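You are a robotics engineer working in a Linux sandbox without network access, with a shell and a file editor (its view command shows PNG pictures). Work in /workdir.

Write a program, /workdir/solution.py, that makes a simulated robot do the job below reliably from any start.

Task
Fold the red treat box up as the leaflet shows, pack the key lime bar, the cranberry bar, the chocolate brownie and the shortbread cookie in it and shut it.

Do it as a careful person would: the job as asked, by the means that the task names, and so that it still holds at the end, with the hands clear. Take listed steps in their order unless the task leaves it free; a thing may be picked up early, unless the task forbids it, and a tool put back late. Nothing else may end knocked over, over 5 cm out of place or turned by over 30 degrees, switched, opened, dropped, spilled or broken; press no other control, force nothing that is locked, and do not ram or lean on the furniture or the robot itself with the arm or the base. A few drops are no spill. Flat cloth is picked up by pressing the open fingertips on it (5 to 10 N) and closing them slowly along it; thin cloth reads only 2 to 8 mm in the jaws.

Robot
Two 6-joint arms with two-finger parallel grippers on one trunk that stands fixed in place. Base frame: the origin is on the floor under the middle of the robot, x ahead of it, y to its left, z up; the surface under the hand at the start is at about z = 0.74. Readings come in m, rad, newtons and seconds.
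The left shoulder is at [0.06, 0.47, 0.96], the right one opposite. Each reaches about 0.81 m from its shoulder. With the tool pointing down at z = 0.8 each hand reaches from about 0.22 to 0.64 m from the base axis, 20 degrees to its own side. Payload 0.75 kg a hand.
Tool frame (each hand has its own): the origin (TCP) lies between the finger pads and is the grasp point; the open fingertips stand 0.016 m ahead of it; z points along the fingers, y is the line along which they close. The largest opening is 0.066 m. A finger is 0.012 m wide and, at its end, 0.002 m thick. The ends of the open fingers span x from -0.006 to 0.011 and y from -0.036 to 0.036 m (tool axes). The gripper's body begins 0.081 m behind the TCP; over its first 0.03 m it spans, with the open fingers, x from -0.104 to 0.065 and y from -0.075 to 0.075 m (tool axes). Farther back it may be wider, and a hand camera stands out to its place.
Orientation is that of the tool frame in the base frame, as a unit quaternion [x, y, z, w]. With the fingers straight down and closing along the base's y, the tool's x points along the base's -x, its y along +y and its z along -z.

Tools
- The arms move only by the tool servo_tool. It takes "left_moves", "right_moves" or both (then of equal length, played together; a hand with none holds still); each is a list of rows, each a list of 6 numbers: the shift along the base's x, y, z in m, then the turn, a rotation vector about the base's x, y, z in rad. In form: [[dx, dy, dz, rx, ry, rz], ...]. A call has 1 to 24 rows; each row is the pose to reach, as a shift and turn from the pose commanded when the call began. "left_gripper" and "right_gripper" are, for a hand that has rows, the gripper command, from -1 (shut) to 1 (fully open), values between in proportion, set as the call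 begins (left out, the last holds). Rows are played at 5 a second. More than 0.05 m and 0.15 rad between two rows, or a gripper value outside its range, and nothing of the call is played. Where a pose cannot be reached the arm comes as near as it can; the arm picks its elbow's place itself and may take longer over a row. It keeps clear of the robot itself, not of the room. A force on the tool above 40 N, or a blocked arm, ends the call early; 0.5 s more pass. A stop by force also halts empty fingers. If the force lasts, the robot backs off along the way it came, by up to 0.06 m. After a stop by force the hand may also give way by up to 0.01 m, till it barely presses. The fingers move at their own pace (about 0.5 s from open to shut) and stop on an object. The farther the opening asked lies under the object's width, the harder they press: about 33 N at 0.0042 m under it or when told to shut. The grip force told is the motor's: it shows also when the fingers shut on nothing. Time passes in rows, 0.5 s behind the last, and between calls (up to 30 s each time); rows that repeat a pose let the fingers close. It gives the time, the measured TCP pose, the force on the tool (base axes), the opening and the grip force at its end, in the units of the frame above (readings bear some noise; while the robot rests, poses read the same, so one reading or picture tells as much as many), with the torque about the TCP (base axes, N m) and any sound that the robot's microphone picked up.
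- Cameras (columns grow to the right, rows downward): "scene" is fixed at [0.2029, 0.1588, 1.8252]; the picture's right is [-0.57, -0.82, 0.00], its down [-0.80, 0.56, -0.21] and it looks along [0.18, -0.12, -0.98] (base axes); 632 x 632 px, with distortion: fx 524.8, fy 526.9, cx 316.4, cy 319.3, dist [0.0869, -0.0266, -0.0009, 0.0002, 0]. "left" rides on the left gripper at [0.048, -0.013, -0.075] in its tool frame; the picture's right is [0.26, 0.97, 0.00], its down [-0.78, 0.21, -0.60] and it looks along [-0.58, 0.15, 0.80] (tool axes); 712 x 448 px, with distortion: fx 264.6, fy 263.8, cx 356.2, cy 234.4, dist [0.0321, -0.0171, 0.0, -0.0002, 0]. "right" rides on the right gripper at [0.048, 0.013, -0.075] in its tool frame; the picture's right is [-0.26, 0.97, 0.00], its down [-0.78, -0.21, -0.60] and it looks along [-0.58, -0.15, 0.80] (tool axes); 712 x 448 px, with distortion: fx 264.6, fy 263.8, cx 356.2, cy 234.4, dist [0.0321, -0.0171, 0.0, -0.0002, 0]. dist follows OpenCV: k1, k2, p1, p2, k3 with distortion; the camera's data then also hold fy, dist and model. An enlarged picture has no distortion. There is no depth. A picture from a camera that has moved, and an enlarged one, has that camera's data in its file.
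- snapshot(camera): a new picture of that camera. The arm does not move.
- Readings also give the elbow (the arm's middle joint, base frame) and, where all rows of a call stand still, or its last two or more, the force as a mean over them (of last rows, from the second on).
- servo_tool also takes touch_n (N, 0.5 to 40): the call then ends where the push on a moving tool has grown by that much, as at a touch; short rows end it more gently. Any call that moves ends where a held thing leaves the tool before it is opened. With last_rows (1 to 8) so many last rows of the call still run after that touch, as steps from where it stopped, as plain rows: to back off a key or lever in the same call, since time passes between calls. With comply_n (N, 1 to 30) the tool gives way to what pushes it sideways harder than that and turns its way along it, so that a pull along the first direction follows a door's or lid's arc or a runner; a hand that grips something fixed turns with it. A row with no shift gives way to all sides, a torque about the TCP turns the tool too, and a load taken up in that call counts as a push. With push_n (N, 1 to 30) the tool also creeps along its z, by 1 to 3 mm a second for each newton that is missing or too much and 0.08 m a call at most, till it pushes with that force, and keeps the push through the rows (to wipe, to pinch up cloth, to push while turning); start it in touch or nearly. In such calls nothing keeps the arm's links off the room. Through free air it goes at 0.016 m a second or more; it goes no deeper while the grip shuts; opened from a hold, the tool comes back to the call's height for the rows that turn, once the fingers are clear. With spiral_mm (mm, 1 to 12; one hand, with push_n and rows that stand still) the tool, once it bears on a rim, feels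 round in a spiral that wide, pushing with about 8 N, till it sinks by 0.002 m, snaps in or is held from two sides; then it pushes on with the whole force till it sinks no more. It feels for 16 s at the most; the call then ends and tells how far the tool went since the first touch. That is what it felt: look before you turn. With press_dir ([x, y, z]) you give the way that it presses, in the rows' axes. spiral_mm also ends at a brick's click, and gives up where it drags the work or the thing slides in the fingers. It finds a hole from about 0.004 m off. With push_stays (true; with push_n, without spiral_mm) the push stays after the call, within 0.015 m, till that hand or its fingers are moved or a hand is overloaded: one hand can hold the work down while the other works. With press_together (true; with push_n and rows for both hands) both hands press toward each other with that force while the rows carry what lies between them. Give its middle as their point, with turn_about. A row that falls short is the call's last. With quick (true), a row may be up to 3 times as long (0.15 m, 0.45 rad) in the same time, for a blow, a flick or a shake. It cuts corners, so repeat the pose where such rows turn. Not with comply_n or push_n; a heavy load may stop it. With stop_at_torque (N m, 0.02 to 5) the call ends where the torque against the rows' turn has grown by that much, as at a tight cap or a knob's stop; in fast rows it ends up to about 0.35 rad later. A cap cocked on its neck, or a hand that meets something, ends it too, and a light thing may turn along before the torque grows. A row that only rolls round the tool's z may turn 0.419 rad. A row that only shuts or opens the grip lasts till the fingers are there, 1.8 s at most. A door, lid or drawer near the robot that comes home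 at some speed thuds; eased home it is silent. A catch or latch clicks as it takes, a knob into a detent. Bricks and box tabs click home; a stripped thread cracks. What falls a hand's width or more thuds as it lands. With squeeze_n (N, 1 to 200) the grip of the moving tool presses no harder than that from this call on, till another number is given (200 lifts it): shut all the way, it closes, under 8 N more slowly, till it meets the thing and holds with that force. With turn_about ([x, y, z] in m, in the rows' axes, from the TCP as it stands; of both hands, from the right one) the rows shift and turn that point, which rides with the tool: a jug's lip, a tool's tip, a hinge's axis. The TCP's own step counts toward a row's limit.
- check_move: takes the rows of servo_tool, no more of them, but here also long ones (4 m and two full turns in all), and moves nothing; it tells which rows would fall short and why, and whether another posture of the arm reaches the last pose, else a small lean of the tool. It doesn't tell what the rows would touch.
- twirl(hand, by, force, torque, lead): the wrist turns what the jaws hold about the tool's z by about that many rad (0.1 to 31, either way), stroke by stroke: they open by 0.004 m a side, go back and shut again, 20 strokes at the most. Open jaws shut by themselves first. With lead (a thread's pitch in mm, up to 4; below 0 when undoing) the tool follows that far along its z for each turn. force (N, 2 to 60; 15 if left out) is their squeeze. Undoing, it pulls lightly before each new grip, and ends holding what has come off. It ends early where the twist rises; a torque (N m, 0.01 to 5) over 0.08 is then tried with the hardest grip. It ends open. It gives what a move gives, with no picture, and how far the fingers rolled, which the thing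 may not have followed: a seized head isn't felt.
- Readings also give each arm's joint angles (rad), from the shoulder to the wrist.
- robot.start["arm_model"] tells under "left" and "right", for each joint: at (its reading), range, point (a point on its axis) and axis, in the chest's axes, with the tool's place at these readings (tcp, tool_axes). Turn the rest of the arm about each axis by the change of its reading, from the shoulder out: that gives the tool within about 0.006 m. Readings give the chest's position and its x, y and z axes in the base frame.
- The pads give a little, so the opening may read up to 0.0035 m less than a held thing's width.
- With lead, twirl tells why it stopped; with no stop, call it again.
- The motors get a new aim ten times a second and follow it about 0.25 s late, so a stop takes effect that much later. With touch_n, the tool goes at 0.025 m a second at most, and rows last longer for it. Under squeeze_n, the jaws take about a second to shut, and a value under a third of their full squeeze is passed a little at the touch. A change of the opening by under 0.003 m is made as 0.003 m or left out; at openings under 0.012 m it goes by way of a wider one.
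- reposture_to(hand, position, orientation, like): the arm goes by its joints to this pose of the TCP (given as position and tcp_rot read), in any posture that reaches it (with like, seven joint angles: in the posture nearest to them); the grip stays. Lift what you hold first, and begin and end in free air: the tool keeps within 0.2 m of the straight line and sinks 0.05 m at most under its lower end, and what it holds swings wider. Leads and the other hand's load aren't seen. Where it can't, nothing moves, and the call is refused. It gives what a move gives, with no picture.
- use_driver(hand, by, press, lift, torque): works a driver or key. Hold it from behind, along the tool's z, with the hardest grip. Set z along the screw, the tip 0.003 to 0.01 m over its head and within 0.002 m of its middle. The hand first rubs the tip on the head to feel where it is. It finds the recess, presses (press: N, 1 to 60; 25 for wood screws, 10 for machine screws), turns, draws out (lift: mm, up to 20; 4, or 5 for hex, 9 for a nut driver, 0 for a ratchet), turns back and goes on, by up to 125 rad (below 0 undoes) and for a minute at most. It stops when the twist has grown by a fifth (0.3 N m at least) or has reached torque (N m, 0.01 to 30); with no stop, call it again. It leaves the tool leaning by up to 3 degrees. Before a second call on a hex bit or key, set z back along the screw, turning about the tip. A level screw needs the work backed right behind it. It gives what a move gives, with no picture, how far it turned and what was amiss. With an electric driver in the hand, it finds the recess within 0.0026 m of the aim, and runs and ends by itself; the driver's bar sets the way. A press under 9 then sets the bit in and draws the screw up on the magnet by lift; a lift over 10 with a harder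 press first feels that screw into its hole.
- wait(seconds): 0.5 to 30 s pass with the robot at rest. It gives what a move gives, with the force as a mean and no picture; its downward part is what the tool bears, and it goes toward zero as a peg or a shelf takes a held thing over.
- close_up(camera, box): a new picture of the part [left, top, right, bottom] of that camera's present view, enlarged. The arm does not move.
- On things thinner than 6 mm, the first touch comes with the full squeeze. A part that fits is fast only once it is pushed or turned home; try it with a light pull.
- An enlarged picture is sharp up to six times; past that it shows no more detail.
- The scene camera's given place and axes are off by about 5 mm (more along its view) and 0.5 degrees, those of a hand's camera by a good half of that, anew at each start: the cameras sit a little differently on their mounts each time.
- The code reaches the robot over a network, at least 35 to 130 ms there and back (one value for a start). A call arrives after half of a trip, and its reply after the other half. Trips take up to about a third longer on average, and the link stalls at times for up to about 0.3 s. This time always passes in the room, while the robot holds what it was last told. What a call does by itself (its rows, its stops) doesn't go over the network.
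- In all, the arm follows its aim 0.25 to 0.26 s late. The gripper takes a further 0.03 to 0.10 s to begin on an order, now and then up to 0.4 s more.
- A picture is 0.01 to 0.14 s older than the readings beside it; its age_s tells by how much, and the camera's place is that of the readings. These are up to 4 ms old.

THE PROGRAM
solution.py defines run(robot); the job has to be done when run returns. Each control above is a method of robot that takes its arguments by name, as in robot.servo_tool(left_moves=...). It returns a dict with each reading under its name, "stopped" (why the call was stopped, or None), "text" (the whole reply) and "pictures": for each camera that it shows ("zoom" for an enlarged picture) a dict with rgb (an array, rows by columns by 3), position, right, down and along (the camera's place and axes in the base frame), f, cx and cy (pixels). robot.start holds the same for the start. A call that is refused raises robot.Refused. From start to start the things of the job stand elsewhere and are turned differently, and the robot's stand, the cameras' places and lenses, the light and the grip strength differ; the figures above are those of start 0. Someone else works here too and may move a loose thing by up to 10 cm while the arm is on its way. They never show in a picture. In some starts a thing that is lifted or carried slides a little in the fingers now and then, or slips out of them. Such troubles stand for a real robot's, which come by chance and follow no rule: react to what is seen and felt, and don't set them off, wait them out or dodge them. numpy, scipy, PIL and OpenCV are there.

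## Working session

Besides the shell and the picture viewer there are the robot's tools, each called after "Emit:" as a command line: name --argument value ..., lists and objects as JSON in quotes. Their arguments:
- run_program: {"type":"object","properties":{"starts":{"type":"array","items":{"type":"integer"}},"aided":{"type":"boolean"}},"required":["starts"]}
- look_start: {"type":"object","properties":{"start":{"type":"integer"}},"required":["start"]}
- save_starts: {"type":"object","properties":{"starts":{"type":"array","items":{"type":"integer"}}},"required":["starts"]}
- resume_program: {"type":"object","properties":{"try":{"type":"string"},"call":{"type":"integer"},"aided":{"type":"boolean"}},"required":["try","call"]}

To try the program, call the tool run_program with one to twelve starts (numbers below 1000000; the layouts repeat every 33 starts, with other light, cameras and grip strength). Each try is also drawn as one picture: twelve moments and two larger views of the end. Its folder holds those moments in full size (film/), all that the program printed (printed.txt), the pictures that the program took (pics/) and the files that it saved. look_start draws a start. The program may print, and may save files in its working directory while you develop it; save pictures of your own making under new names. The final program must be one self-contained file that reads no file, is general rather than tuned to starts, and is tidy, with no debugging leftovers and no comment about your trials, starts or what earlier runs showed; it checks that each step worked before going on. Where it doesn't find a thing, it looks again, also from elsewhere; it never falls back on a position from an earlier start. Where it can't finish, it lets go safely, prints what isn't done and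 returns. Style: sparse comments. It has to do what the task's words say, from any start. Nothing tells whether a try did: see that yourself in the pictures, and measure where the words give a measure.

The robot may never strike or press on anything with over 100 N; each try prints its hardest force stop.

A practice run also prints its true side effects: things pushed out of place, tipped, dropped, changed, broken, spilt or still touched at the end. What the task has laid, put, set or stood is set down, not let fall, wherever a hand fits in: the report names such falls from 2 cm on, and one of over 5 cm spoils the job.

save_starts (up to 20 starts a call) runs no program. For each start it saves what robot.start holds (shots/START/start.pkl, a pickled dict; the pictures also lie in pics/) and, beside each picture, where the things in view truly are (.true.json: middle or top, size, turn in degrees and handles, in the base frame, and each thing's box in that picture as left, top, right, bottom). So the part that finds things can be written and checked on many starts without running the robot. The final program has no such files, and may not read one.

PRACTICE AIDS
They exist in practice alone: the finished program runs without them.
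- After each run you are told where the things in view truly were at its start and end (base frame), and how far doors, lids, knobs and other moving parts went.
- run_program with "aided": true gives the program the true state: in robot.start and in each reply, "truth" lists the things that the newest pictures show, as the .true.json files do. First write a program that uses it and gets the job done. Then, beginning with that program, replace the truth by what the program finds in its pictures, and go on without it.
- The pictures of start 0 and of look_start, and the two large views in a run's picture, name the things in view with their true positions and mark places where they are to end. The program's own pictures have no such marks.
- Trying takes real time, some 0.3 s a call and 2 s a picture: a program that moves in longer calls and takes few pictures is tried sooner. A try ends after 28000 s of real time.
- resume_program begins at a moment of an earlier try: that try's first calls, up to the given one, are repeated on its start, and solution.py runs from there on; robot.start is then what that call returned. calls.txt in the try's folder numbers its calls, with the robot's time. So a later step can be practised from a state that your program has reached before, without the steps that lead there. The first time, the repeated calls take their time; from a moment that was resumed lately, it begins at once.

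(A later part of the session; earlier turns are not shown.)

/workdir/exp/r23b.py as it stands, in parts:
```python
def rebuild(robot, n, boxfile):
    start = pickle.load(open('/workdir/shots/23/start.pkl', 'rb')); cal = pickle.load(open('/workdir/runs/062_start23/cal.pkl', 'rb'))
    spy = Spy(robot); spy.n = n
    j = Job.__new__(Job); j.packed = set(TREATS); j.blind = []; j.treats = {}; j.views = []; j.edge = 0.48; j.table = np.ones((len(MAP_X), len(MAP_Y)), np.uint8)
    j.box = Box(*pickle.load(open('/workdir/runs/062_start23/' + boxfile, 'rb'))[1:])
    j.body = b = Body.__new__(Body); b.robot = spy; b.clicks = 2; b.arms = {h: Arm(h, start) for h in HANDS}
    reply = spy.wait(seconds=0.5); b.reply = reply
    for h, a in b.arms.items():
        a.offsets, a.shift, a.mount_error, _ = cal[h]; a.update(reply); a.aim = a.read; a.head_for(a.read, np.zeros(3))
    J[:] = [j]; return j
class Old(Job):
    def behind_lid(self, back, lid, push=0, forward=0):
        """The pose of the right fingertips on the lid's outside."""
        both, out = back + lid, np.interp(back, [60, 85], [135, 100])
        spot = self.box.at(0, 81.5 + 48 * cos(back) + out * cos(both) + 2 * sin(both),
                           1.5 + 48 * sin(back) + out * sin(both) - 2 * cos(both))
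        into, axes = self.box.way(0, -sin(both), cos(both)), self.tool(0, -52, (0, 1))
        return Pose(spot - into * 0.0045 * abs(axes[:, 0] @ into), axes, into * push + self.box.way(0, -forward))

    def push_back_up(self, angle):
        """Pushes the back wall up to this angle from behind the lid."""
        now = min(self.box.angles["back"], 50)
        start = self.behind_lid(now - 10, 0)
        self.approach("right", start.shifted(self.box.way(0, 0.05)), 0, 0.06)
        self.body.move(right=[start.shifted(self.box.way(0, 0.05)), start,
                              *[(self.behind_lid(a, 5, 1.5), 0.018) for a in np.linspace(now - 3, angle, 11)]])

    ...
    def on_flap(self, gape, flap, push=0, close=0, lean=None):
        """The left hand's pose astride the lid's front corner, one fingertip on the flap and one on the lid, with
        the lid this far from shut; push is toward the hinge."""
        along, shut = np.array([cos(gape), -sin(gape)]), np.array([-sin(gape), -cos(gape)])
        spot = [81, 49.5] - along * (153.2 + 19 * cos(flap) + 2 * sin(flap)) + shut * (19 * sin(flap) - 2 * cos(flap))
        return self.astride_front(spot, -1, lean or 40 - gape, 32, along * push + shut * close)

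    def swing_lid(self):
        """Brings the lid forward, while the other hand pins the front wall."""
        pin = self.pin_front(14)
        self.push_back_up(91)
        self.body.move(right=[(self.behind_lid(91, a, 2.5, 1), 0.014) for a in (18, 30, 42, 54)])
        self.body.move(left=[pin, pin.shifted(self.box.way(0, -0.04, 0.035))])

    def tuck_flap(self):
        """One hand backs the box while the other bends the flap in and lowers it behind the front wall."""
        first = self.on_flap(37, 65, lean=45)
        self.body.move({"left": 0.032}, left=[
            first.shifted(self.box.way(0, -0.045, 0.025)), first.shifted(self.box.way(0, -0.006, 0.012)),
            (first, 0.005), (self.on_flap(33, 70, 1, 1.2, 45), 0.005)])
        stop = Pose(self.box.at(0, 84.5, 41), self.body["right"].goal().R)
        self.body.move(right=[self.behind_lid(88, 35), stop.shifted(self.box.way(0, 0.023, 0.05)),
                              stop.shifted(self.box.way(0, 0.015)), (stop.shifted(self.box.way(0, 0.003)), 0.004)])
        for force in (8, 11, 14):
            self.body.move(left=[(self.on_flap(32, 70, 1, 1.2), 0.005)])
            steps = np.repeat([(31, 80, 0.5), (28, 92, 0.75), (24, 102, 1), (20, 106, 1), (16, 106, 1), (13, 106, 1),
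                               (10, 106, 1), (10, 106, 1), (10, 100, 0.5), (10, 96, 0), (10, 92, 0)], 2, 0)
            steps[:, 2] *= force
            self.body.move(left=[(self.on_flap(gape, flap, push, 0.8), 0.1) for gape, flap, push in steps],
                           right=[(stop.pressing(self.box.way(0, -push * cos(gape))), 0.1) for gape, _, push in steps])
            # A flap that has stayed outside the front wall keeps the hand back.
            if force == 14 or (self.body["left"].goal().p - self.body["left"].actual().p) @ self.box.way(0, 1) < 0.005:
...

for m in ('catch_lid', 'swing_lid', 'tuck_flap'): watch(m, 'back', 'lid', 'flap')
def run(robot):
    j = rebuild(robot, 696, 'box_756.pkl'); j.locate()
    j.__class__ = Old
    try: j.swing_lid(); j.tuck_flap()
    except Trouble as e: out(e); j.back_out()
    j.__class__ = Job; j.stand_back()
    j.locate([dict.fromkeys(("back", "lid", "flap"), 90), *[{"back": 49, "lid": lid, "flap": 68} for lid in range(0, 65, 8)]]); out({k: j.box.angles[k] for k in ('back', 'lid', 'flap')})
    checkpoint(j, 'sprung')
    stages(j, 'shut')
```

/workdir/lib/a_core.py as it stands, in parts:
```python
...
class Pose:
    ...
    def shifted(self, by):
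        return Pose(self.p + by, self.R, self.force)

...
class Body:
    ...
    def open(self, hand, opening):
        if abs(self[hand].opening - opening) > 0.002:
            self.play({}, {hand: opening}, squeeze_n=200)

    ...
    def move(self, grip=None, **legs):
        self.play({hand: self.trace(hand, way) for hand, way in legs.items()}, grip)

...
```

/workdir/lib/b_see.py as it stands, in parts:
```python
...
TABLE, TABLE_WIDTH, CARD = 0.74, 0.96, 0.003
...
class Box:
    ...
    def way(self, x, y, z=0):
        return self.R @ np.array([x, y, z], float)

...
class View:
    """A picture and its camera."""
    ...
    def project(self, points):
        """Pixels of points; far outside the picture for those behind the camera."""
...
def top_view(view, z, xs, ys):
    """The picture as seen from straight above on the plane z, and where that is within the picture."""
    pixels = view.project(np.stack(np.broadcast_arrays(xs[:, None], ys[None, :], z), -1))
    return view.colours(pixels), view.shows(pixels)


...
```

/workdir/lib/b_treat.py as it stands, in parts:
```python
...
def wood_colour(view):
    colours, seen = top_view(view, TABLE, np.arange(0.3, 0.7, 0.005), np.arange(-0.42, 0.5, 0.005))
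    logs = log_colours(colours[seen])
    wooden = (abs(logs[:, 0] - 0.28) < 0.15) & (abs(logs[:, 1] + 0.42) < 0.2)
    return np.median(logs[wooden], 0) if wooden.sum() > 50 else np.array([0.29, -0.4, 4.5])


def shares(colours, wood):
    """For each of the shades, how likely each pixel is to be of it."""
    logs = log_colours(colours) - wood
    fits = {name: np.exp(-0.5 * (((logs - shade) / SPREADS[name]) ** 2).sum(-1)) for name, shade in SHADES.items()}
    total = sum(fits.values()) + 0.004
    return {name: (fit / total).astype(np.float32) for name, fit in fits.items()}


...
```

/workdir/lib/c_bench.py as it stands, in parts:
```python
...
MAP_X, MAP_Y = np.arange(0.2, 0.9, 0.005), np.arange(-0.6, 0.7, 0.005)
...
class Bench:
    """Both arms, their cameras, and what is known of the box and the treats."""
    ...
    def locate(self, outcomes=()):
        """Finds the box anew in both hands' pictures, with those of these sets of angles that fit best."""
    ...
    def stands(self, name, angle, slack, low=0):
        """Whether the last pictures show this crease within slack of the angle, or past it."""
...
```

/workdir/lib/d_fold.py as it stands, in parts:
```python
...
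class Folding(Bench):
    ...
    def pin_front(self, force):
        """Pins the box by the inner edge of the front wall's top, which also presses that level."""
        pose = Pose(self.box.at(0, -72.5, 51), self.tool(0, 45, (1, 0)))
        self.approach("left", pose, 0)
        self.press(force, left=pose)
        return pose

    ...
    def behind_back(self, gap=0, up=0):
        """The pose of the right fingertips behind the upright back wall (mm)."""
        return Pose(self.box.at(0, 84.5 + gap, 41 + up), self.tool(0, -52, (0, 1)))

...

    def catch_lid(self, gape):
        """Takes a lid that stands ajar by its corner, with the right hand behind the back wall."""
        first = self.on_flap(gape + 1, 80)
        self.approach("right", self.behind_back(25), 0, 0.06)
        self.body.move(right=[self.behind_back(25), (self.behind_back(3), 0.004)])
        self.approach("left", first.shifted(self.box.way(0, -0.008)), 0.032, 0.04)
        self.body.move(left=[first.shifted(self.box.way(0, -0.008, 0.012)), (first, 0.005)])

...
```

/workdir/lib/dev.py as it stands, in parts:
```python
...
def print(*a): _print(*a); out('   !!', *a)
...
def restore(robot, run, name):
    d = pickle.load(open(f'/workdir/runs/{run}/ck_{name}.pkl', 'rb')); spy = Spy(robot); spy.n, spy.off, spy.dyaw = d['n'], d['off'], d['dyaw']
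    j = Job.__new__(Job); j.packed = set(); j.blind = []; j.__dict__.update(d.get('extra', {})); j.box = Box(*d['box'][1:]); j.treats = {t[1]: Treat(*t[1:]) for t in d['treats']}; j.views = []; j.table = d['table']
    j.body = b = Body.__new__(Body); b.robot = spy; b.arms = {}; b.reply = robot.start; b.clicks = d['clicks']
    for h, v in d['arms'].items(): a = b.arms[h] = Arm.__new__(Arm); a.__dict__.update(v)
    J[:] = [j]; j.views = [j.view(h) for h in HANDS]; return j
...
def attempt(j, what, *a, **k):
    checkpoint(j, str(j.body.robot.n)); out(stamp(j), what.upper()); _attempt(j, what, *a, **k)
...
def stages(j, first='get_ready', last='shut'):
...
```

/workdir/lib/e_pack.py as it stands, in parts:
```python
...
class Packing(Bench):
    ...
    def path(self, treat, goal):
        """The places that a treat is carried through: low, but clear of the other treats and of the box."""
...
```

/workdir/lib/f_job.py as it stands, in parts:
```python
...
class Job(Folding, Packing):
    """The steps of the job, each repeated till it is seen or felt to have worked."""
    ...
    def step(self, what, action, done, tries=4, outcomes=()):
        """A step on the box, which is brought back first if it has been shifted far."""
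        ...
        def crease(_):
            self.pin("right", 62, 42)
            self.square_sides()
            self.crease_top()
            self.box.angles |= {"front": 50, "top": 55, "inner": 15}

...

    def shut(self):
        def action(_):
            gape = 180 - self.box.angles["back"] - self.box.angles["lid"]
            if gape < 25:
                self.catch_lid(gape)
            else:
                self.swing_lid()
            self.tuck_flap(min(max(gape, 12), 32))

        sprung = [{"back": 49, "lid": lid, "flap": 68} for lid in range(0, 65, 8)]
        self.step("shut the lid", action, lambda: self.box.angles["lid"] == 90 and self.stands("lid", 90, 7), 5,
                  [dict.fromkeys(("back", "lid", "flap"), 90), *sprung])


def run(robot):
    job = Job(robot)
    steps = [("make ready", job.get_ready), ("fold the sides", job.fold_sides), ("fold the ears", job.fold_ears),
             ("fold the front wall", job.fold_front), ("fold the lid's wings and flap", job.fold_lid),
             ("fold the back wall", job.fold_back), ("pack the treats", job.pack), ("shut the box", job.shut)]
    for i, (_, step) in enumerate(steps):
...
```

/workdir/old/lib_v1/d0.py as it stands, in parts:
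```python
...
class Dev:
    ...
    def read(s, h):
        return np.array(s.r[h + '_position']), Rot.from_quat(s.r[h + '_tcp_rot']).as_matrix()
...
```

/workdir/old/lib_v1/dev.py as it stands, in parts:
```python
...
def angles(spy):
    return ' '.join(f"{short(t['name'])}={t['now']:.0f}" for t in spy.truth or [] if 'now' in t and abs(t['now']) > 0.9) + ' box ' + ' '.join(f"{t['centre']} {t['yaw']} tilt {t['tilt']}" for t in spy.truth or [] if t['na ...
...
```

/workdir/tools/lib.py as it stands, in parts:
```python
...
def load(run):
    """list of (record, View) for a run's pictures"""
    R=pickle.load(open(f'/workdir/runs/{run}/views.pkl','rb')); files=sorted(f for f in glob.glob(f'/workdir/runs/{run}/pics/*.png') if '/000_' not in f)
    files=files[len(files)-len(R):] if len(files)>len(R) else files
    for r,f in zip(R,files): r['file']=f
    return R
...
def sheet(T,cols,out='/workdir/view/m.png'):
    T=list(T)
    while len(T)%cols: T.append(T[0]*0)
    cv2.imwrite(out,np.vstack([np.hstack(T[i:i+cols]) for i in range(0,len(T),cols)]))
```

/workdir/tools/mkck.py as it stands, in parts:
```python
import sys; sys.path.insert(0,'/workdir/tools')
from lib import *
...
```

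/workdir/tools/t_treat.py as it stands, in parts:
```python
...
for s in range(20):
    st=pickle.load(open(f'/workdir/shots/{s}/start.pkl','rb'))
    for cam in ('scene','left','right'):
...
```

```bash
cd /workdir; cat runs/065_start23/dev.txt | cut -c1-170 | head -60
```

```text
  offset [ 0.0003  0.0021 -0.001 ]
   c699 t1280 box(-4,-14,4.5) mm0.108 [96,95] ns=90 fs=90 front=89 top=92 inner=87 back=86 lid=80 flap=89 nw=88 fw=94 err(0,0,0.0)
   c723 t1331 box(-0,-45,4.2) mm0.179 [91,97] ns=90 fs=90 nbe=90 front=89 top=92 inner=87 lid=47 flap=74 nw=89 fw=94 err(2,-1,-0.7)
{'back': 49, 'lid': 64, 'flap': 68}
[ck sprung: call 723]
[ck 723: call 723]
c723 t1331 SHUT THE LID
   c726 swing_lid l w0.0 g25.6 [  3. -74.  49.] [  3. -74.  49.] e [ 3. -1. -2.] F [-1.  2. 13.] back=51.0 lid=46.6 flap=nan box(2,-1,-0.7)
   c732 swing_lid r w0.0 g24.6 [-1. 77. 51.] [-1. 77. 51.] e [-1.  7. -6.] F [11. 15.  7.] back=90.6 lid=49.5 flap=73.6 box(1,-2,0.3)
   c734 swing_lid r w0.0 g24.4 [  5.  -0. 104.] [  5.  -0. 104.] e [ 5. -1. -6.] F [10. 12.  3.] back=86.9 lid=60.6 flap=73.2 box(-0,-4,1.3)
   c736 swing_lid l w0.0 g25.6 [   0. -113.   85.] [   0. -113.   85.] e [ 0. -0. -1.] F [-6.  2. -5.] back=86.8 lid=60.9 flap=73.2 box(-0,-4,1.3)
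   c738 swing_lid l w31.8 g0.1 [  2. -42. 144.] [  2. -64. 121.] e [ 2. -0. -2.] F [-1.  1.  4.] back=86.6 lid=61.1 flap=73.2 box(-0,-4,1.3)
   c740 swing_lid r w0.0 g24.7 [-3. 92. 38.] [-3. 92. 38.] e [-3.  4. -3.] F [9. 9. 4.] back=74.9 lid=57.6 flap=76.6 box(-0,-7,0.3)
   c742 tuck_flap l w31.8 g0.0 [ -2. -35. 125.] [ -2. -66. 120.] e [-2. -1. -0.] F [ 5. -6.  1.] back=75.3 lid=58.4 flap=111.8 box(-1,-7,0.3)
   c744 tuck_flap l w31.8 g0.1 [  2. -49.  68.] [  2. -76.  52.] e [ 2. -1. -3.] F [-2.  3. -2.] back=57.5 lid=46.5 flap=nan box(3,-32,-0.7)
   c747 tuck_flap l w31.8 g0.0 [  1. -50.  69.] [  1. -82.  69.] e [ 1.  0. -2.] F [ 5. -6.  1.] back=57.3 lid=46.5 flap=nan box(3,-32,-0.7)
   c750 tuck_flap l w31.8 g0.1 [ -1. -45.  49.] [ -1. -77.  49.] e [-1.  0. -2.] F [ 2. -4.  2.] back=57.2 lid=46.5 flap=nan box(3,-32,-0.7)
   c753 tuck_flap l w31.8 g0.0 [ -1. -44.  49.] [ -1. -76.  49.] e [-1.  1. -2.] F [ 3. -2.  2.] back=56.8 lid=46.5 flap=nan box(3,-32,-0.7)
   c756 tuck_flap r w0.0 g25.1 [ -3. 115.  52.] [ -3. 115.  52.] e [-3.  1.  1.] F [-9. -6. -5.] back=51.0 lid=46.5 flap=nan box(3,-32,-0.7)
   c759 tuck_flap l w31.8 g0.1 [ -2. -43. 119.] [ -1. -75. 119.] e [-1.  1.  1.] F [ 0.  0. -4.] back=51.0 lid=46.5 flap=74.9 box(3,-32,-0.7)
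   c761 tuck_flap r w0.0 g24.6 [ -0. 165. 120.] [ -0. 165. 120.] e [-0.  0. -1.] F [-8. -5. -4.] back=nan lid=46.5 flap=74.9 box(3,-32,-0.7)
   c769 t1382 box(2,-75,3.5) mm0.178 [92,97] ns=90 fs=90 nfe=90 front=89 top=92 inner=88 lid=46 flap=75 nw=89 fw=93 err(3,-1,0.1)
   c772 swing_lid l w0.0 g25.9 [  2. -74.  48.] [  2. -74.  48.] e [ 2. -1. -3.] F [-2.  3. 12.] back=51.0 lid=nan flap=nan box(3,-1,0.1)
   c777 swing_lid r w0.0 g24.5 [-0. 76. 52.] [-0. 76. 52.] e [-0.  5. -6.] F [11. 15.  9.] back=90.6 lid=49.4 flap=74.8 box(1,-3,0.1)
   c779 swing_lid r w0.0 g24.1 [  4.   1. 103.] [  4.   1. 103.] e [ 4. -0. -6.] F [12. 15.  3.] back=86.7 lid=59.8 flap=74.5 box(-2,-6,2.1)
   c781 swing_lid l w0.0 g25.3 [   3. -113.   85.] [   3. -113.   85.] e [ 3. -1. -1.] F [-6.  1. -4.] back=86.3 lid=60.6 flap=74.5 box(-2,-6,2.1)
   c783 swing_lid l w31.8 g0.2 [  2. -41. 144.] [  2. -64. 121.] e [ 2. -0. -2.] F [-1.  1.  3.] back=86.2 lid=60.8 flap=74.4 box(-2,-6,2.1)
   c785 swing_lid r w0.0 g24.6 [ 1. 87. 40.] [ 1. 87. 40.] e [ 1. -0. -1.] F [8. 8. 3.] back=80.8 lid=60.8 flap=74.6 box(-2,-6,2.1)
   c787 tuck_flap l w31.8 g0.1 [ -3. -38. 125.] [ -2. -69. 121.] e [-2. -4.  0.] F [ 6. -8.  1.] back=77.9 lid=59.3 flap=116.1 box(-3,-7,2.1)
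   c789 tuck_flap l w31.8 g0.1 [  3. -48.  68.] [  3. -75.  52.] e [ 3. -1. -3.] F [-5.  3. -1.] back=56.9 lid=46.2 flap=nan box(3,-30,-0.9)
   c792 tuck_flap l w31.8 g0.1 [  1. -50.  69.] [  0. -82.  69.] e [ 0. -0. -2.] F [ 6. -5. -0.] back=56.9 lid=46.2 flap=nan box(3,-30,-0.9)
   c795 tuck_flap l w31.8 g0.1 [ -2. -45.  49.] [ -2. -77.  49.] e [-2. -0. -2.] F [ 4. -4.  2.] back=56.9 lid=46.2 flap=nan box(3,-30,-0.9)
   c798 tuck_flap l w31.8 g0.0 [ -2. -45.  48.] [ -2. -76.  48.] e [-2.  0. -3.] F [ 3. -3.  2.] back=56.9 lid=46.2 flap=nan box(3,-30,-0.9)
   c801 tuck_flap r w0.0 g24.8 [ -3. 116.  51.] [ -3. 116.  51.] e [-3.  2.  0.] F [-11.  -8.  -6.] back=50.9 lid=46.2 flap=nan box(3,-30,-0.9)
   c804 tuck_flap l w31.8 g0.0 [ -3. -45. 119.] [ -3. -77. 119.] e [-1.  0.  0.] F [-1. -1. -5.] back=50.9 lid=46.2 flap=75.1 box(3,-30,-0.9)
   c806 tuck_flap r w0.0 g24.0 [ -1. 166. 121.] [ -1. 166. 121.] e [-1.  2. -0.] F [-8. -6. -4.] back=nan lid=46.2 flap=75.1 box(3,-30,-0.9)
   c814 t1434 box(5,-104,2.9) mm0.185 [92,96] ns=90 fs=90 nfe=90 front=89 top=92 inner=88 lid=46 flap=75 nw=89 fw=93 err(2,-2,-0.4)
   c817 swing_lid l w0.0 g25.6 [  3. -73.  48.] [  3. -73.  48.] e [ 3. -1. -3.] F [-1.  3. 14.] back=50.9 lid=nan flap=nan box(2,-2,-0.4)
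   c822 swing_lid r w0.0 g25.8 [-0. 76. 51.] [-0. 76. 51.] e [-0.  5. -7.] F [12. 17.  8.] back=90.6 lid=50.2 flap=75.0 box(1,-4,0.6)
   !! shut the lid: the right hand cannot reach [0.411 0.178 0.842]
   c832 t1461 box(3,-108,4.5) mm0.160 [91,97] ns=90 fs=90 nfe=90 front=89 top=92 inner=88 lid=47 flap=75 nw=89 fw=93 err(3,-2,0.0)
[ck 832: call 832]
c832 t1461 SLIDE THE BOX INTO PLACE
   c841 t1476 box(-9,-18,5.2) mm0.175 [93,94] ns=90 fs=90 nfe=90 front=89 top=92 inner=88 lid=42 flap=74 nw=89 fw=93 err(0,2,-0.7)
   c850 t1489 box(-8,-7,4.8) mm0.168 [94,94] ns=90 fs=90 nfe=90 front=89 top=92 inner=88 lid=42 flap=74 nw=89 fw=93 err(-0,1,-1.2)
   c859 t1501 box(-8,-7,4.3) mm0.167 [94,94] ns=90 fs=89 nfe=90 front=89 top=92 inner=88 lid=42 flap=74 nw=89 fw=93 err(-0,-1,-0.8)
   c868 t1514 box(-7,-12,3.9) mm0.178 [95,94] ns=90 fs=89 nfe=90 front=89 top=92 inner=88 lid=42 flap=74 nw=89 fw=93 err(-0,4,-0.3)
   c871 swing_lid l w0.0 g25.0 [  2. -74.  48.] [  2. -74.  48.] e [ 2. -1. -3.] F [-2.  2. 14.] back=44.7 lid=nan flap=nan box(-0,4,-0.3)
   c876 swing_lid r w0.0 g26.0 [ 0. 76. 56.] [ 0. 76. 56.] e [ 0.  4. -3.] F [12. 13.  8.] back=90.6 lid=60.3 flap=74.4 box(-1,3,-0.3)
   c878 swing_lid r w0.0 g25.8 [  4.  -1. 104.] [  4.  -1. 104.] e [ 4. -2. -6.] F [ 9. 10.  2.] back=87.5 lid=61.7 flap=74.3 box(-2,2,0.7)
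   c880 swing_lid l w0.0 g24.7 [   1. -113.   86.] [   1. -113.   86.] e [ 1. -0.  0.] F [-6.  3. -5.] back=87.4 lid=62.1 flap=74.3 box(-2,2,0.7)
   c882 swing_lid l w31.8 g0.1 [  2. -41. 143.] [  2. -64. 121.] e [ 2.  0. -3.] F [-1.  1.  4.] back=87.2 lid=62.3 flap=74.3 box(-2,2,0.7)
   c884 swing_lid r w0.0 g25.3 [-2. 90. 40.] [-2. 90. 40.] e [-2.  3. -1.] F [8. 8. 3.] back=63.1 lid=49.3 flap=74.0 box(-3,-17,0.7)
   c886 tuck_flap l w31.8 g0.1 [  1. -34. 123.] [  1. -65. 118.] e [ 1. -0. -2.] F [ 7. -7. -0.] back=63.4 lid=49.3 flap=74.0 box(-3,-17,0.7)
   c888 tuck_flap l w31.8 g0.0 [  2. -48.  68.] [  2. -75.  52.] e [ 2. -1. -3.] F [-3.  3. -3.] back=58.1 lid=46.5 flap=nan box(-2,-31,-0.3)
   c891 tuck_flap l w31.8 g0.1 [  1. -49.  68.] [  1. -81.  68.] e [ 1.  1. -3.] F [ 6. -6.  1.] back=57.8 lid=46.5 flap=nan box(-2,-31,-0.3)
   c894 tuck_flap l w31.8 g0.0 [ -1. -46.  48.] [ -1. -78.  48.] e [-1. -1. -3.] F [ 5. -5.  2.] back=57.6 lid=46.5 flap=nan box(-2,-31,-0.3)
   c897 tuck_flap l w31.8 g0.1 [ -1. -46.  48.] [ -1. -77.  48.] e [-1. -0. -3.] F [ 3. -4.  1.] back=57.2 lid=46.5 flap=nan box(-2,-31,-0.3)
   c900 tuck_flap r w0.0 g25.6 [ -1. 116.  51.] [ -1. 116.  51.] e [-1.  2.  0.] F [-9. -5. -5.] back=51.0 lid=46.5 flap=nan box(-2,-31,-0.3)
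   c903 tuck_flap l w31.8 g0.1 [ -1. -45. 119.] [ -1. -77. 119.] e [-0.  0.  1.] F [ 0. -1. -4.] back=51.0 lid=46.5 flap=74.1 box(-2,-31,-0.3)
```

```bash
cd /workdir && cat tools/sub.py && python3 - <<'EOF'
import sys; sys.path.insert(0,'tools')
from sub import *
s=open('lib/d_fold.py').read()
a=s.index('    def swing_lid'); b=s.index('    def catch_lid')
s=s[:a]+'''    def swing_lid(self):
        """Brings the lid forward while the left hand pins the front wall; that hand then takes it by its corner."""
        pin, first = self.pin_front(14), self.on_flap(37, 65, lean=45)
        self.push_back_up(91)
        self.body.move(right=[(self.behind_lid(91, a, 2.5, 1), 0.014) for a in (18, 30, 42, 54)])
        self.body.move(left=[pin, pin.shifted(self.box.way(0, -0.04, 0.035))])
        self.body.move({"left": 0.032}, left=[
            first.shifted(self.box.way(0, -0.045, 0.025)), first.shifted(self.box.way(0, -0.006, 0.012)),
            (first, 0.005), (self.on_flap(33, 70, 1, 1.2, 45), 0.005)])
        self.body.move(right=[self.behind_lid(88, 35), self.behind_back(23, 50), self.behind_back(15),
                              (self.behind_back(3), 0.004)])

    def swing_bent_lid(self):
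        """A lid that has been bent before gives sooner than the back wall, so it is pushed close to its crease."""
        pin, first = self.pin_front(14), self.on_flap(42, 76, lean=25)
        self.push_back_up(91, self.box.angles["lid"], 4, 12)
        self.body.move(right=[(self.behind_lid(91, 54, 4, 1, out), 0.014) for out in (25, 45)])
        self.body.move(left=[pin, pin.shifted(self.box.way(0, -0.04, 0.035))])
        self.body.move({"left": 0.032}, left=[
            first.shifted(self.box.way(0, -0.06)), first,
            *[(self.on_flap(gape, 76, 0, 1.2, lean), 0.006) for gape, lean in ((35, 25), (28, 20), (21, 16))]])
        self.body.move(right=[self.behind_back(23, 50), self.behind_back(18), (self.behind_back(2), 0.004)])

'''+s[b:]
open('lib/d_fold.py','w').write(s)
s=open('lib/f_job.py').read()
a=s.index('    def shut'); b=s.index('def run(robot)')
s=s[:a]+'''    def shut(self):
        def action(_):
            gape = 180 - self.box.angles["back"] - self.box.angles["lid"]
            if gape < 25:
                self.catch_lid(gape)
                self.tuck_flap(max(gape, 12))
            elif self.box.angles["lid"]:
                self.swing_bent_lid()
                self.tuck_flap(21)
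            else:
                self.swing_lid()
                self.tuck_flap(32)

        sprung = [{"back": 49, "lid": lid, "flap": 70} for lid in (0, 22, 45)]
        self.step("shut the lid", action, lambda: self.box.angles["lid"] == 90 and self.stands("lid", 90, 7), 5,
                  [dict.fromkeys(("back", "lid", "flap"), 90), *sprung])


'''+s[b:]
open('lib/f_job.py','w').write(s)
s=open('exp/r23b.py').read()
s=s.replace("('catch_lid', 'swing_lid', 'tuck_flap')","('catch_lid', 'swing_bent_lid', 'tuck_flap')")
s=s[:s.index('def run(robot)')]+'''def run(robot):
    j = restore(robot, '065_start23', 'sprung'); j.box.angles |= {'back': 49, 'lid': 45, 'flap': 70}; j.locate()
    Bench.attempt.__defaults__ = None
    f = Job.step; Job.step = lambda s, w, a, d, t=4, o=(): f(s, w, a, d, 2, o)
    stages(j, 'shut')
'''
open('exp/r23c.py','w').write(s)
EOF
./mk exp/r23c.py; sed -n '718,728p' runs/065_start23/calls.txt
```

```text
def sub(f,a,b):
    f=f if '/' in f else [x for x in __import__('glob').glob('/workdir/lib/*.py') if x.split('/')[-1].startswith(f)][0]
    s=open(f).read(); assert s.count(a)==1,(f,a,s.count(a)); open(f,'w').write(s.replace(a,b))
def cut(f,a,b,new):
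    """replace from the start of a up to (not including) b"""
    f=f if '/' in f else [x for x in __import__('glob').glob('/workdir/lib/*.py') if x.split('/')[-1].startswith(f)][0]
    s=open(f).read(); assert s.count(a)==1,(f,a,s.count(a)); i=s.index(a); k=s.index(b,i+1) if b else len(s); open(f,'w').write(s[:i]+new+s[k:])
718 1325.8 s reposture_to
719 1326.8 s servo_tool
720 1329.0 s reposture_to
721 1330.6 s servo_tool
722 1330.6 s snapshot
723 1330.7 s snapshot
724 1333.1 s servo_tool
725 1335.5 s reposture_to
726 1337.5 s servo_tool
727 1337.5 s snapshot
728 1337.6 s snapshot
```

```bash
cd /workdir && python3 - <<'EOF'
s=open('exp/r23b.py').read()
s=s.replace("('catch_lid', 'swing_lid', 'tuck_flap')","('catch_lid', 'swing_bent_lid', 'tuck_flap')").replace("for lid in range(0, 65, 8)","for lid in (0, 22, 45)")
s=s.replace("    stages(j, 'shut')","    f = Job.step; Job.step = lambda s, w, a, d, t=4, o=(): f(s, w, a, d, 2, o)\n    stages(j, 'shut')")
open('exp/r23b.py','w').write(s)
EOF
./mk exp/r23b.py
```

```text
(no output)
```

Emit:
resume_program --try "062_start23" --call 696 --aided true

```text
start 23: the program ran to its end; ended at 1395 s after 76 calls; force stops 0; side effects: none; picture: runs/066_start23/film.png
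truly, at the start (base frame, m): red treat box middle [0.409, 0.093, 0.741], turned 166.0 degrees; key lime bar middle [0.37, 0.394, 0.749], turned 153.0 degrees; red treat box inside top [0.409, 0.091, 0.743], turned 166.0 degrees; cranberry bar middle [0.494, 0.35, 0.749], turned -139.0 degrees; chocolate brownie middle [0.679, 0.306, 0.749], turned 147.0 degrees; shortbread cookie middle [0.488, -0.385, 0.749], turned 28.0 degrees; red treat box inner wall middle [0.448, 0.248, 0.741], turned to 0.0 degrees (shut 90.0, open 0.0); red treat box back wall middle [0.384, -0.01, 0.741], turned to -0.0 degrees (shut 90.0, open 0.0); red treat box wall top middle [0.441, 0.222, 0.741], turned to -0.0 degrees (shut 90.0, open 0.0); red treat box lid middle [0.359, -0.107, 0.741], turned to 0.0 degrees (shut 90.0, open 0.0); red treat box right back ear middle [0.277, 0.017, 0.741], turned to 0.0 degrees (shut 90.0, open 0.0); red treat box right lid wing middle [0.261, -0.086, 0.741], turned to 0.0 degrees (shut 90.0, open 0.0); red treat box front wall middle [0.435, 0.196, 0.741], turned to -0.0 degrees (shut 90.0, open 0.0); red treat box right front ear middle [0.328, 0.224, 0.741], turned to -0.0 degrees (shut 90.0, open 0.0); red treat box left lid wing middle [0.456, -0.135, 0.741], turned to 0.0 degrees (shut 90.0, open 0.0); red treat box left back ear middle [0.491, -0.036, 0.741], turned to 0.0 degrees (shut 90.0, open 0.0)
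truly, at the end (base frame, m): red treat box middle [0.419, 0.101, 0.741], turned -176.0 degrees; key lime bar middle [0.453, 0.124, 0.752], turned 93.0 degrees; red treat box inside top [0.42, 0.099, 0.743], turned -176.0 degrees; cranberry bar middle [0.377, 0.128, 0.752], turned -85.0 degrees; chocolate brownie middle [0.454, 0.057, 0.752], turned 94.0 degrees; shortbread cookie middle [0.387, 0.056, 0.752], turned 153.0 degrees; red treat box wall top middle [0.414, 0.179, 0.789], turned to 91.7 degrees (shut 90.0, open 0.0); red treat box front wall middle [0.413, 0.183, 0.766], turned to 89.4 degrees (shut 90.0, open 0.0); red treat box lid flap middle [0.414, 0.171, 0.771], turned to 87.2 degrees (shut 90.0, open 0.0); red treat box inner wall middle [0.414, 0.176, 0.766], turned to 87.5 degrees (shut 90.0, open 0.0); red treat box lid middle [0.42, 0.094, 0.79], turned to 92.3 degrees (shut 90.0, open 0.0); red treat box right lid wing middle [0.338, 0.091, 0.771], turned to 89.7 degrees (shut 90.0, open 0.0); red treat box right side middle [0.333, 0.095, 0.766], turned to 90.1 degrees (shut 90.0, open 0.0); red treat box left lid wing middle [0.5, 0.103, 0.771], turned to 93.2 degrees (shut 90.0, open 0.0); red treat box left side middle [0.506, 0.108, 0.766], turned to 89.4 degrees (shut 90.0, open 0.0); red treat box back wall middle [0.425, 0.019, 0.766], turned to 87.4 degrees (shut 90.0, open 0.0)
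truly, parts that move: red treat box inner wall turns from 90 (shut) to 0 (open) degrees: 0 at the start, 0 to 87.5 on the way, 87.5 at the end; red treat box back wall turns from 90 (shut) to 0 (open) degrees: -0 at the start, -0 to 90.5 on the way, 87.4 at the end; red treat box wall top turns from 90 (shut) to 0 (open) degrees: -0 at the start, -0 to 91.8 on the way, 91.7 at the end; red treat box lid turns from 90 (shut) to 0 (open) degrees: 0 at the start, 0 to 92.3 on the way, 92.3 at the end; red treat box right back ear turns from 90 (shut) to 0 (open) degrees: 0 at the start, 0 to 90.7 on the way, 90.1 at the end; red treat box right lid wing turns from 90 (shut) to 0 (open) degrees: 0 at the start, 0 to 89.7 on the way, 89.7 at the end; red treat box front wall turns from 90 (shut) to 0 (open) degrees: -0 at the start, -0 to 89.4 on the way, 89.4 at the end; red treat box right front ear turns from 90 (shut) to 0 (open) degrees: -0 at the start, -0 to -0 on the way, -0 at the end
DONE shut c772 t1394
```

```bash
cd /workdir; cat runs/066_start23/dev.txt | cut -c1-170 | head -44
```

```text
  offset [ 0.0003  0.0021 -0.001 ]
   c699 t1280 box(-4,-14,4.5) mm0.109 [96,95] ns=90 fs=90 front=89 top=92 inner=87 back=86 lid=80 flap=89 nw=88 fw=94 err(0,0,0.0)
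   c723 t1330 box(1,-44,4.6) mm0.158 [93,95] ns=90 fs=90 nbe=90 front=89 top=92 inner=87 lid=46 flap=74 nw=90 fw=93 err(1,-1,-1.1)
{'back': 49, 'lid': 45, 'flap': 68}
[ck sprung: call 723]
[ck 723: call 723]
c723 t1330 SHUT THE LID
[ck 723: call 723]
c723 t1330 SLIDE THE BOX INTO PLACE
   c732 t1344 box(-6,-11,3.5) mm0.178 [95,94] ns=90 fs=90 nbe=90 front=89 top=92 inner=87 lid=44 flap=74 nw=90 fw=93 err(-0,3,-1.0)
   c735 swing_ben l w0.0 g25.8 [  3. -73.  48.] [  3. -73.  48.] e [ 3. -1. -3.] F [ 1.  2. 15.] back=47.3 lid=43.6 flap=nan box(-0,3,-1.0)
   c741 swing_ben r w0.0 g25.8 [ 2. 73. 58.] [ 2. 73. 58.] e [ 2. -0. -1.] F [8. 8. 7.] back=90.5 lid=66.5 flap=73.5 box(-0,3,0.0)
   c743 swing_ben r w0.0 g25.5 [ 3. 46. 73.] [ 3. 46. 73.] e [ 3. -0. -5.] F [8. 9. 3.] back=90.5 lid=62.4 flap=73.3 box(-0,3,0.0)
   c745 swing_ben l w0.0 g25.9 [   0. -113.   87.] [   0. -113.   87.] e [ 0. -0.  1.] F [-6.  3. -5.] back=90.5 lid=62.7 flap=73.3 box(-0,3,0.0)
   c747 swing_ben l w31.8 g0.0 [ -1. -45.  98.] [ -2. -76.  89.] e [-2. -1. -1.] F [ 6. -6.  2.] back=87.9 lid=71.9 flap=73.3 box(-0,3,0.0)
   c749 swing_ben r w0.0 g25.7 [-2. 90. 39.] [-2. 90. 39.] e [-2.  3. -2.] F [7. 7. 3.] back=89.5 lid=70.1 flap=73.3 box(-0,3,0.0)
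   c751 tuck_flap l w31.8 g0.3 [  1. -45. 100.] [  1. -75.  90.] e [ 1.  1. -1.] F [-7.  6. -2.] back=90.0 lid=68.3 flap=73.3 box(-0,3,0.0)
   c753 tuck_flap l w32.2 g1.8 [  3. -47.  68.] [  3. -75.  52.] e [ 3. -0. -3.] F [-4.  4. -2.] back=90.0 lid=80.9 flap=99.8 box(1,-7,0.0)
   c755 tuck_flap l w31.5 g0.0 [  1. -50.  69.] [  1. -82.  69.] e [ 1. -0. -2.] F [ 6. -7.  2.] back=88.8 lid=82.0 flap=94.2 box(1,-7,0.0)
   c757 tuck_flap l w31.5 g0.1 [ -1. -48.  48.] [ -1. -79.  48.] e [-1. -3. -3.] F [ 6. -7.  3.] back=88.4 lid=91.9 flap=88.0 box(1,-7,0.0)
   c759 tuck_flap l w31.8 g0.5 [ -1. -47.  48.] [ -1. -78.  48.] e [-1. -1. -3.] F [ 3. -4.  4.] back=88.2 lid=92.0 flap=87.8 box(1,-7,0.0)
   c761 tuck_flap r w0.0 g26.1 [ -3. 115.  52.] [ -3. 115.  52.] e [-3.  1.  1.] F [-8. -5. -4.] back=87.9 lid=92.3 flap=87.4 box(1,-7,0.0)
   c763 tuck_flap l w31.5 g0.0 [ -3. -47. 119.] [ -3. -78. 119.] e [-1. -0.  1.] F [ 1.  1. -4.] back=87.4 lid=92.3 flap=87.2 box(1,-7,0.0)
   c765 tuck_flap r w0.0 g25.3 [ -0. 166. 120.] [ -0. 166. 120.] e [-0.  1. -1.] F [-7. -4. -5.] back=87.4 lid=92.3 flap=87.2 box(1,-7,0.0)
   c772 t1394 box(-6,-17,4.5) mm0.133 [94,96] ns=90 fs=89 front=89 top=92 inner=88 back=87 lid=92 flap=87 nw=90 fw=93 err(1,-1,-0.9)
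    gauge lid 105
```

```bash
cd /workdir; cp -r lib old/lib_066; cat > tools/edge.py <<'EOF'
import sys; sys.path.insert(0,'/workdir/tools')
from lib import *
T=[]
for s in sorted(int(x) for x in os.listdir('/workdir/shots')):
    st=pickle.load(open(f'/workdir/shots/{s}/start.pkl','rb')); v=View(st['pictures']['scene'])
    colours, seen = top_view(v, TABLE, MAP_X, MAP_Y)
    wood = seen & (shares(colours, wood_colour(v))["wood"] > 0.5)
    m=cv2.morphologyEx(wood.astype(np.uint8), cv2.MORPH_OPEN, np.ones((5, 5)))
    e=lambda a,b,t: MAP_Y[m[(MAP_X>a)&(MAP_X<b)].mean(0)>t].max(initial=0)
    print(s, f'{e(.4,.6,.75):.3f} {e(.55,.75,.3):.3f} {e(.35,.75,.3):.3f} {e(.35,.75,.15):.3f}', np.round(st['left_position'],2), end=' | ' if len(T)%2==0 else '\n')
    im=np.clip(colours[::-1,::-1,::-1]*1.3,0,255).astype(np.uint8).copy(); mm=m[::-1,::-1]; im[(mm>0)&(cv2.erode(mm,np.ones((3,3)))==0)]=(0,255,0); cv2.putText(im,str(s),(110,20),0,0.6,(255,255,0),2); T.append(im)
sheet(T,5)
EOF
python3 tools/edge.py
```

```text
0 0.360 0.470 0.485 0.485 [0.46 0.39 1.03] | 1 0.480 0.480 0.480 0.480 [0.34 0.24 1.06]
2 0.000 0.490 0.485 0.490 [0.4  0.44 1.04] | 3 0.455 0.595 0.595 0.595 [0.37 0.39 0.98]
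4 0.320 0.480 0.480 0.485 [0.4  0.3  0.99] | 5 0.375 0.475 0.475 0.475 [0.35 0.3  1.05]
6 0.000 0.510 0.510 0.510 [0.39 0.32 1.04] | 7 0.495 0.600 0.600 0.600 [0.34 0.34 1.02]
8 0.450 0.485 0.485 0.485 [0.41 0.39 0.97] | 9 0.000 0.475 0.475 0.475 [0.41 0.37 1.  ]
10 0.465 0.465 0.465 0.470 [0.48 0.33 0.97] | 11 0.305 0.475 0.475 0.475 [0.47 0.32 0.98]
12 0.290 0.485 0.485 0.485 [0.37 0.28 0.97] | 13 0.530 0.545 0.585 0.595 [0.44 0.4  1.03]
14 0.245 0.335 0.335 0.435 [0.39 0.3  0.99] | 15 0.335 0.485 0.460 0.485 [0.43 0.33 1.06]
16 0.355 0.500 0.500 0.500 [0.42 0.34 0.98] | 17 0.345 0.485 0.485 0.485 [0.33 0.34 1.02]
18 0.455 0.585 0.585 0.585 [0.4  0.39 1.05] | 19 0.490 0.490 0.490 0.490 [0.33 0.26 1.06]
20 0.375 0.470 0.470 0.470 [0.37 0.33 1.05] | 21 0.375 0.490 0.490 0.490 [0.37 0.32 0.98]
22 0.495 0.500 0.500 0.500 [0.46 0.37 0.97] | 23 0.385 0.475 0.475 0.480 [0.45 0.35 1.  ]
24 0.265 0.480 0.390 0.480 [0.44 0.29 1.  ] | 25 0.365 0.465 0.465 0.465 [0.36 0.39 1.03]
26 0.400 0.495 0.495 0.500 [0.36 0.33 1.01] | 27 0.480 0.480 0.480 0.480 [0.39 0.37 1.01]
28 0.375 0.480 0.480 0.480 [0.4  0.37 0.98] | 29 0.000 0.380 0.380 0.380 [0.41 0.29 0.97]
62 0.000 0.390 0.390 0.390 [0.38 0.18 0.98] | 95 0.000 0.390 0.395 0.395 [0.29 0.75 1.07]
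```

View /workdir/view/m.png

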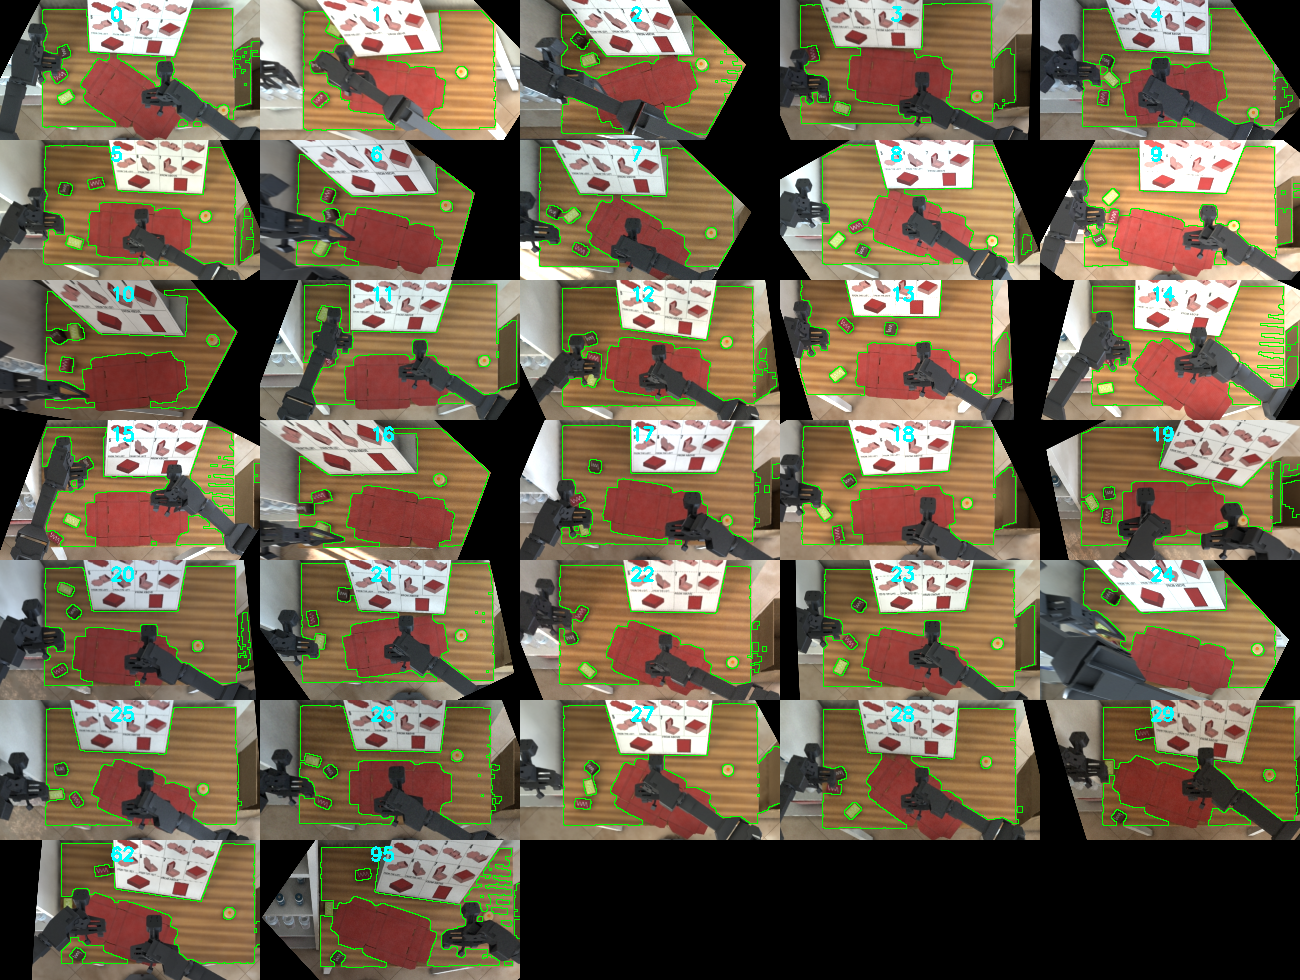

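```bash
cd /workdir && cat > tools/shelf.py <<'EOF'
import sys; sys.path.insert(0,'/workdir/tools')
from lib import *
T=[]
for s,c in ((95,'scene'),(62,'scene'),(95,'left'),(29,'left')):
    st=pickle.load(open(f'/workdir/shots/{s}/start.pkl','rb')); v=View(st['pictures'][c])
    im=np.clip(v.picture['rgb'][...,::-1]*1.3,0,255).astype(np.uint8).copy()
    for x,col in ((0.40,(0,0,255)),(0.45,(0,255,0)),(0.5,(255,128,0))):
        px=v.project([[x,0.39,z] for z in np.linspace(0.6,1.3,30)]); px=px[abs(px).max(1)<2000]
        cv2.polylines(im,[px.astype(np.int32)],False,col,1)
    pad=np.zeros((632 if c=='scene' else 448,712,3),np.uint8); pad[:im.shape[0],:im.shape[1]]=im[:pad.shape[0],:712]; T.append(pad)
    print(s,st['left_position'],st['left_joint angles'],st['right_position'])
cv2.imwrite('/workdir/view/m.png',np.vstack([np.hstack(T[:2]),np.hstack(T[2:])]))
m=st['arm_model']
for h in ('left','right'): print(h,np.round(m[h]['range'],2).tolist(),np.round(m[h]['axis'][0],2))
EOF
python3 tools/shelf.py
```

```text
95 [0.2912, 0.7454, 1.0657] [-0.871, 0.014, 0.0, 1.536, -0.003, 1.613, -0.867] [0.3296, -0.1258, 1.0081]
62 [0.3776, 0.1773, 0.9773] [0.745, 0.284, 0.0, 1.468, -0.002, 1.412, 0.74] [0.2809, -0.0653, 1.0323]
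95 [0.2912, 0.7454, 1.0657] [-0.871, 0.014, 0.0, 1.536, -0.003, 1.613, -0.867] [0.3296, -0.1258, 1.0081]
29 [0.4142, 0.2938, 0.9702] [0.463, 0.169, 0.0, 1.656, -0.002, 1.337, 0.459] [0.3288, -0.128, 1.0292]
left [[-3.05, 3.05], [-1.82, 1.22], [0.0, 0.0], [0.03, 3.11], [-3.05, 3.05], [-1.83, 2.2], [-3.05, 3.05]] [ 0.  0. -1.]
right [[-3.05, 3.05], [-1.82, 1.22], [0.0, 0.0], [0.03, 3.11], [-3.05, 3.05], [-1.83, 2.2], [-3.05, 3.05]] [0. 0. 1.]
```

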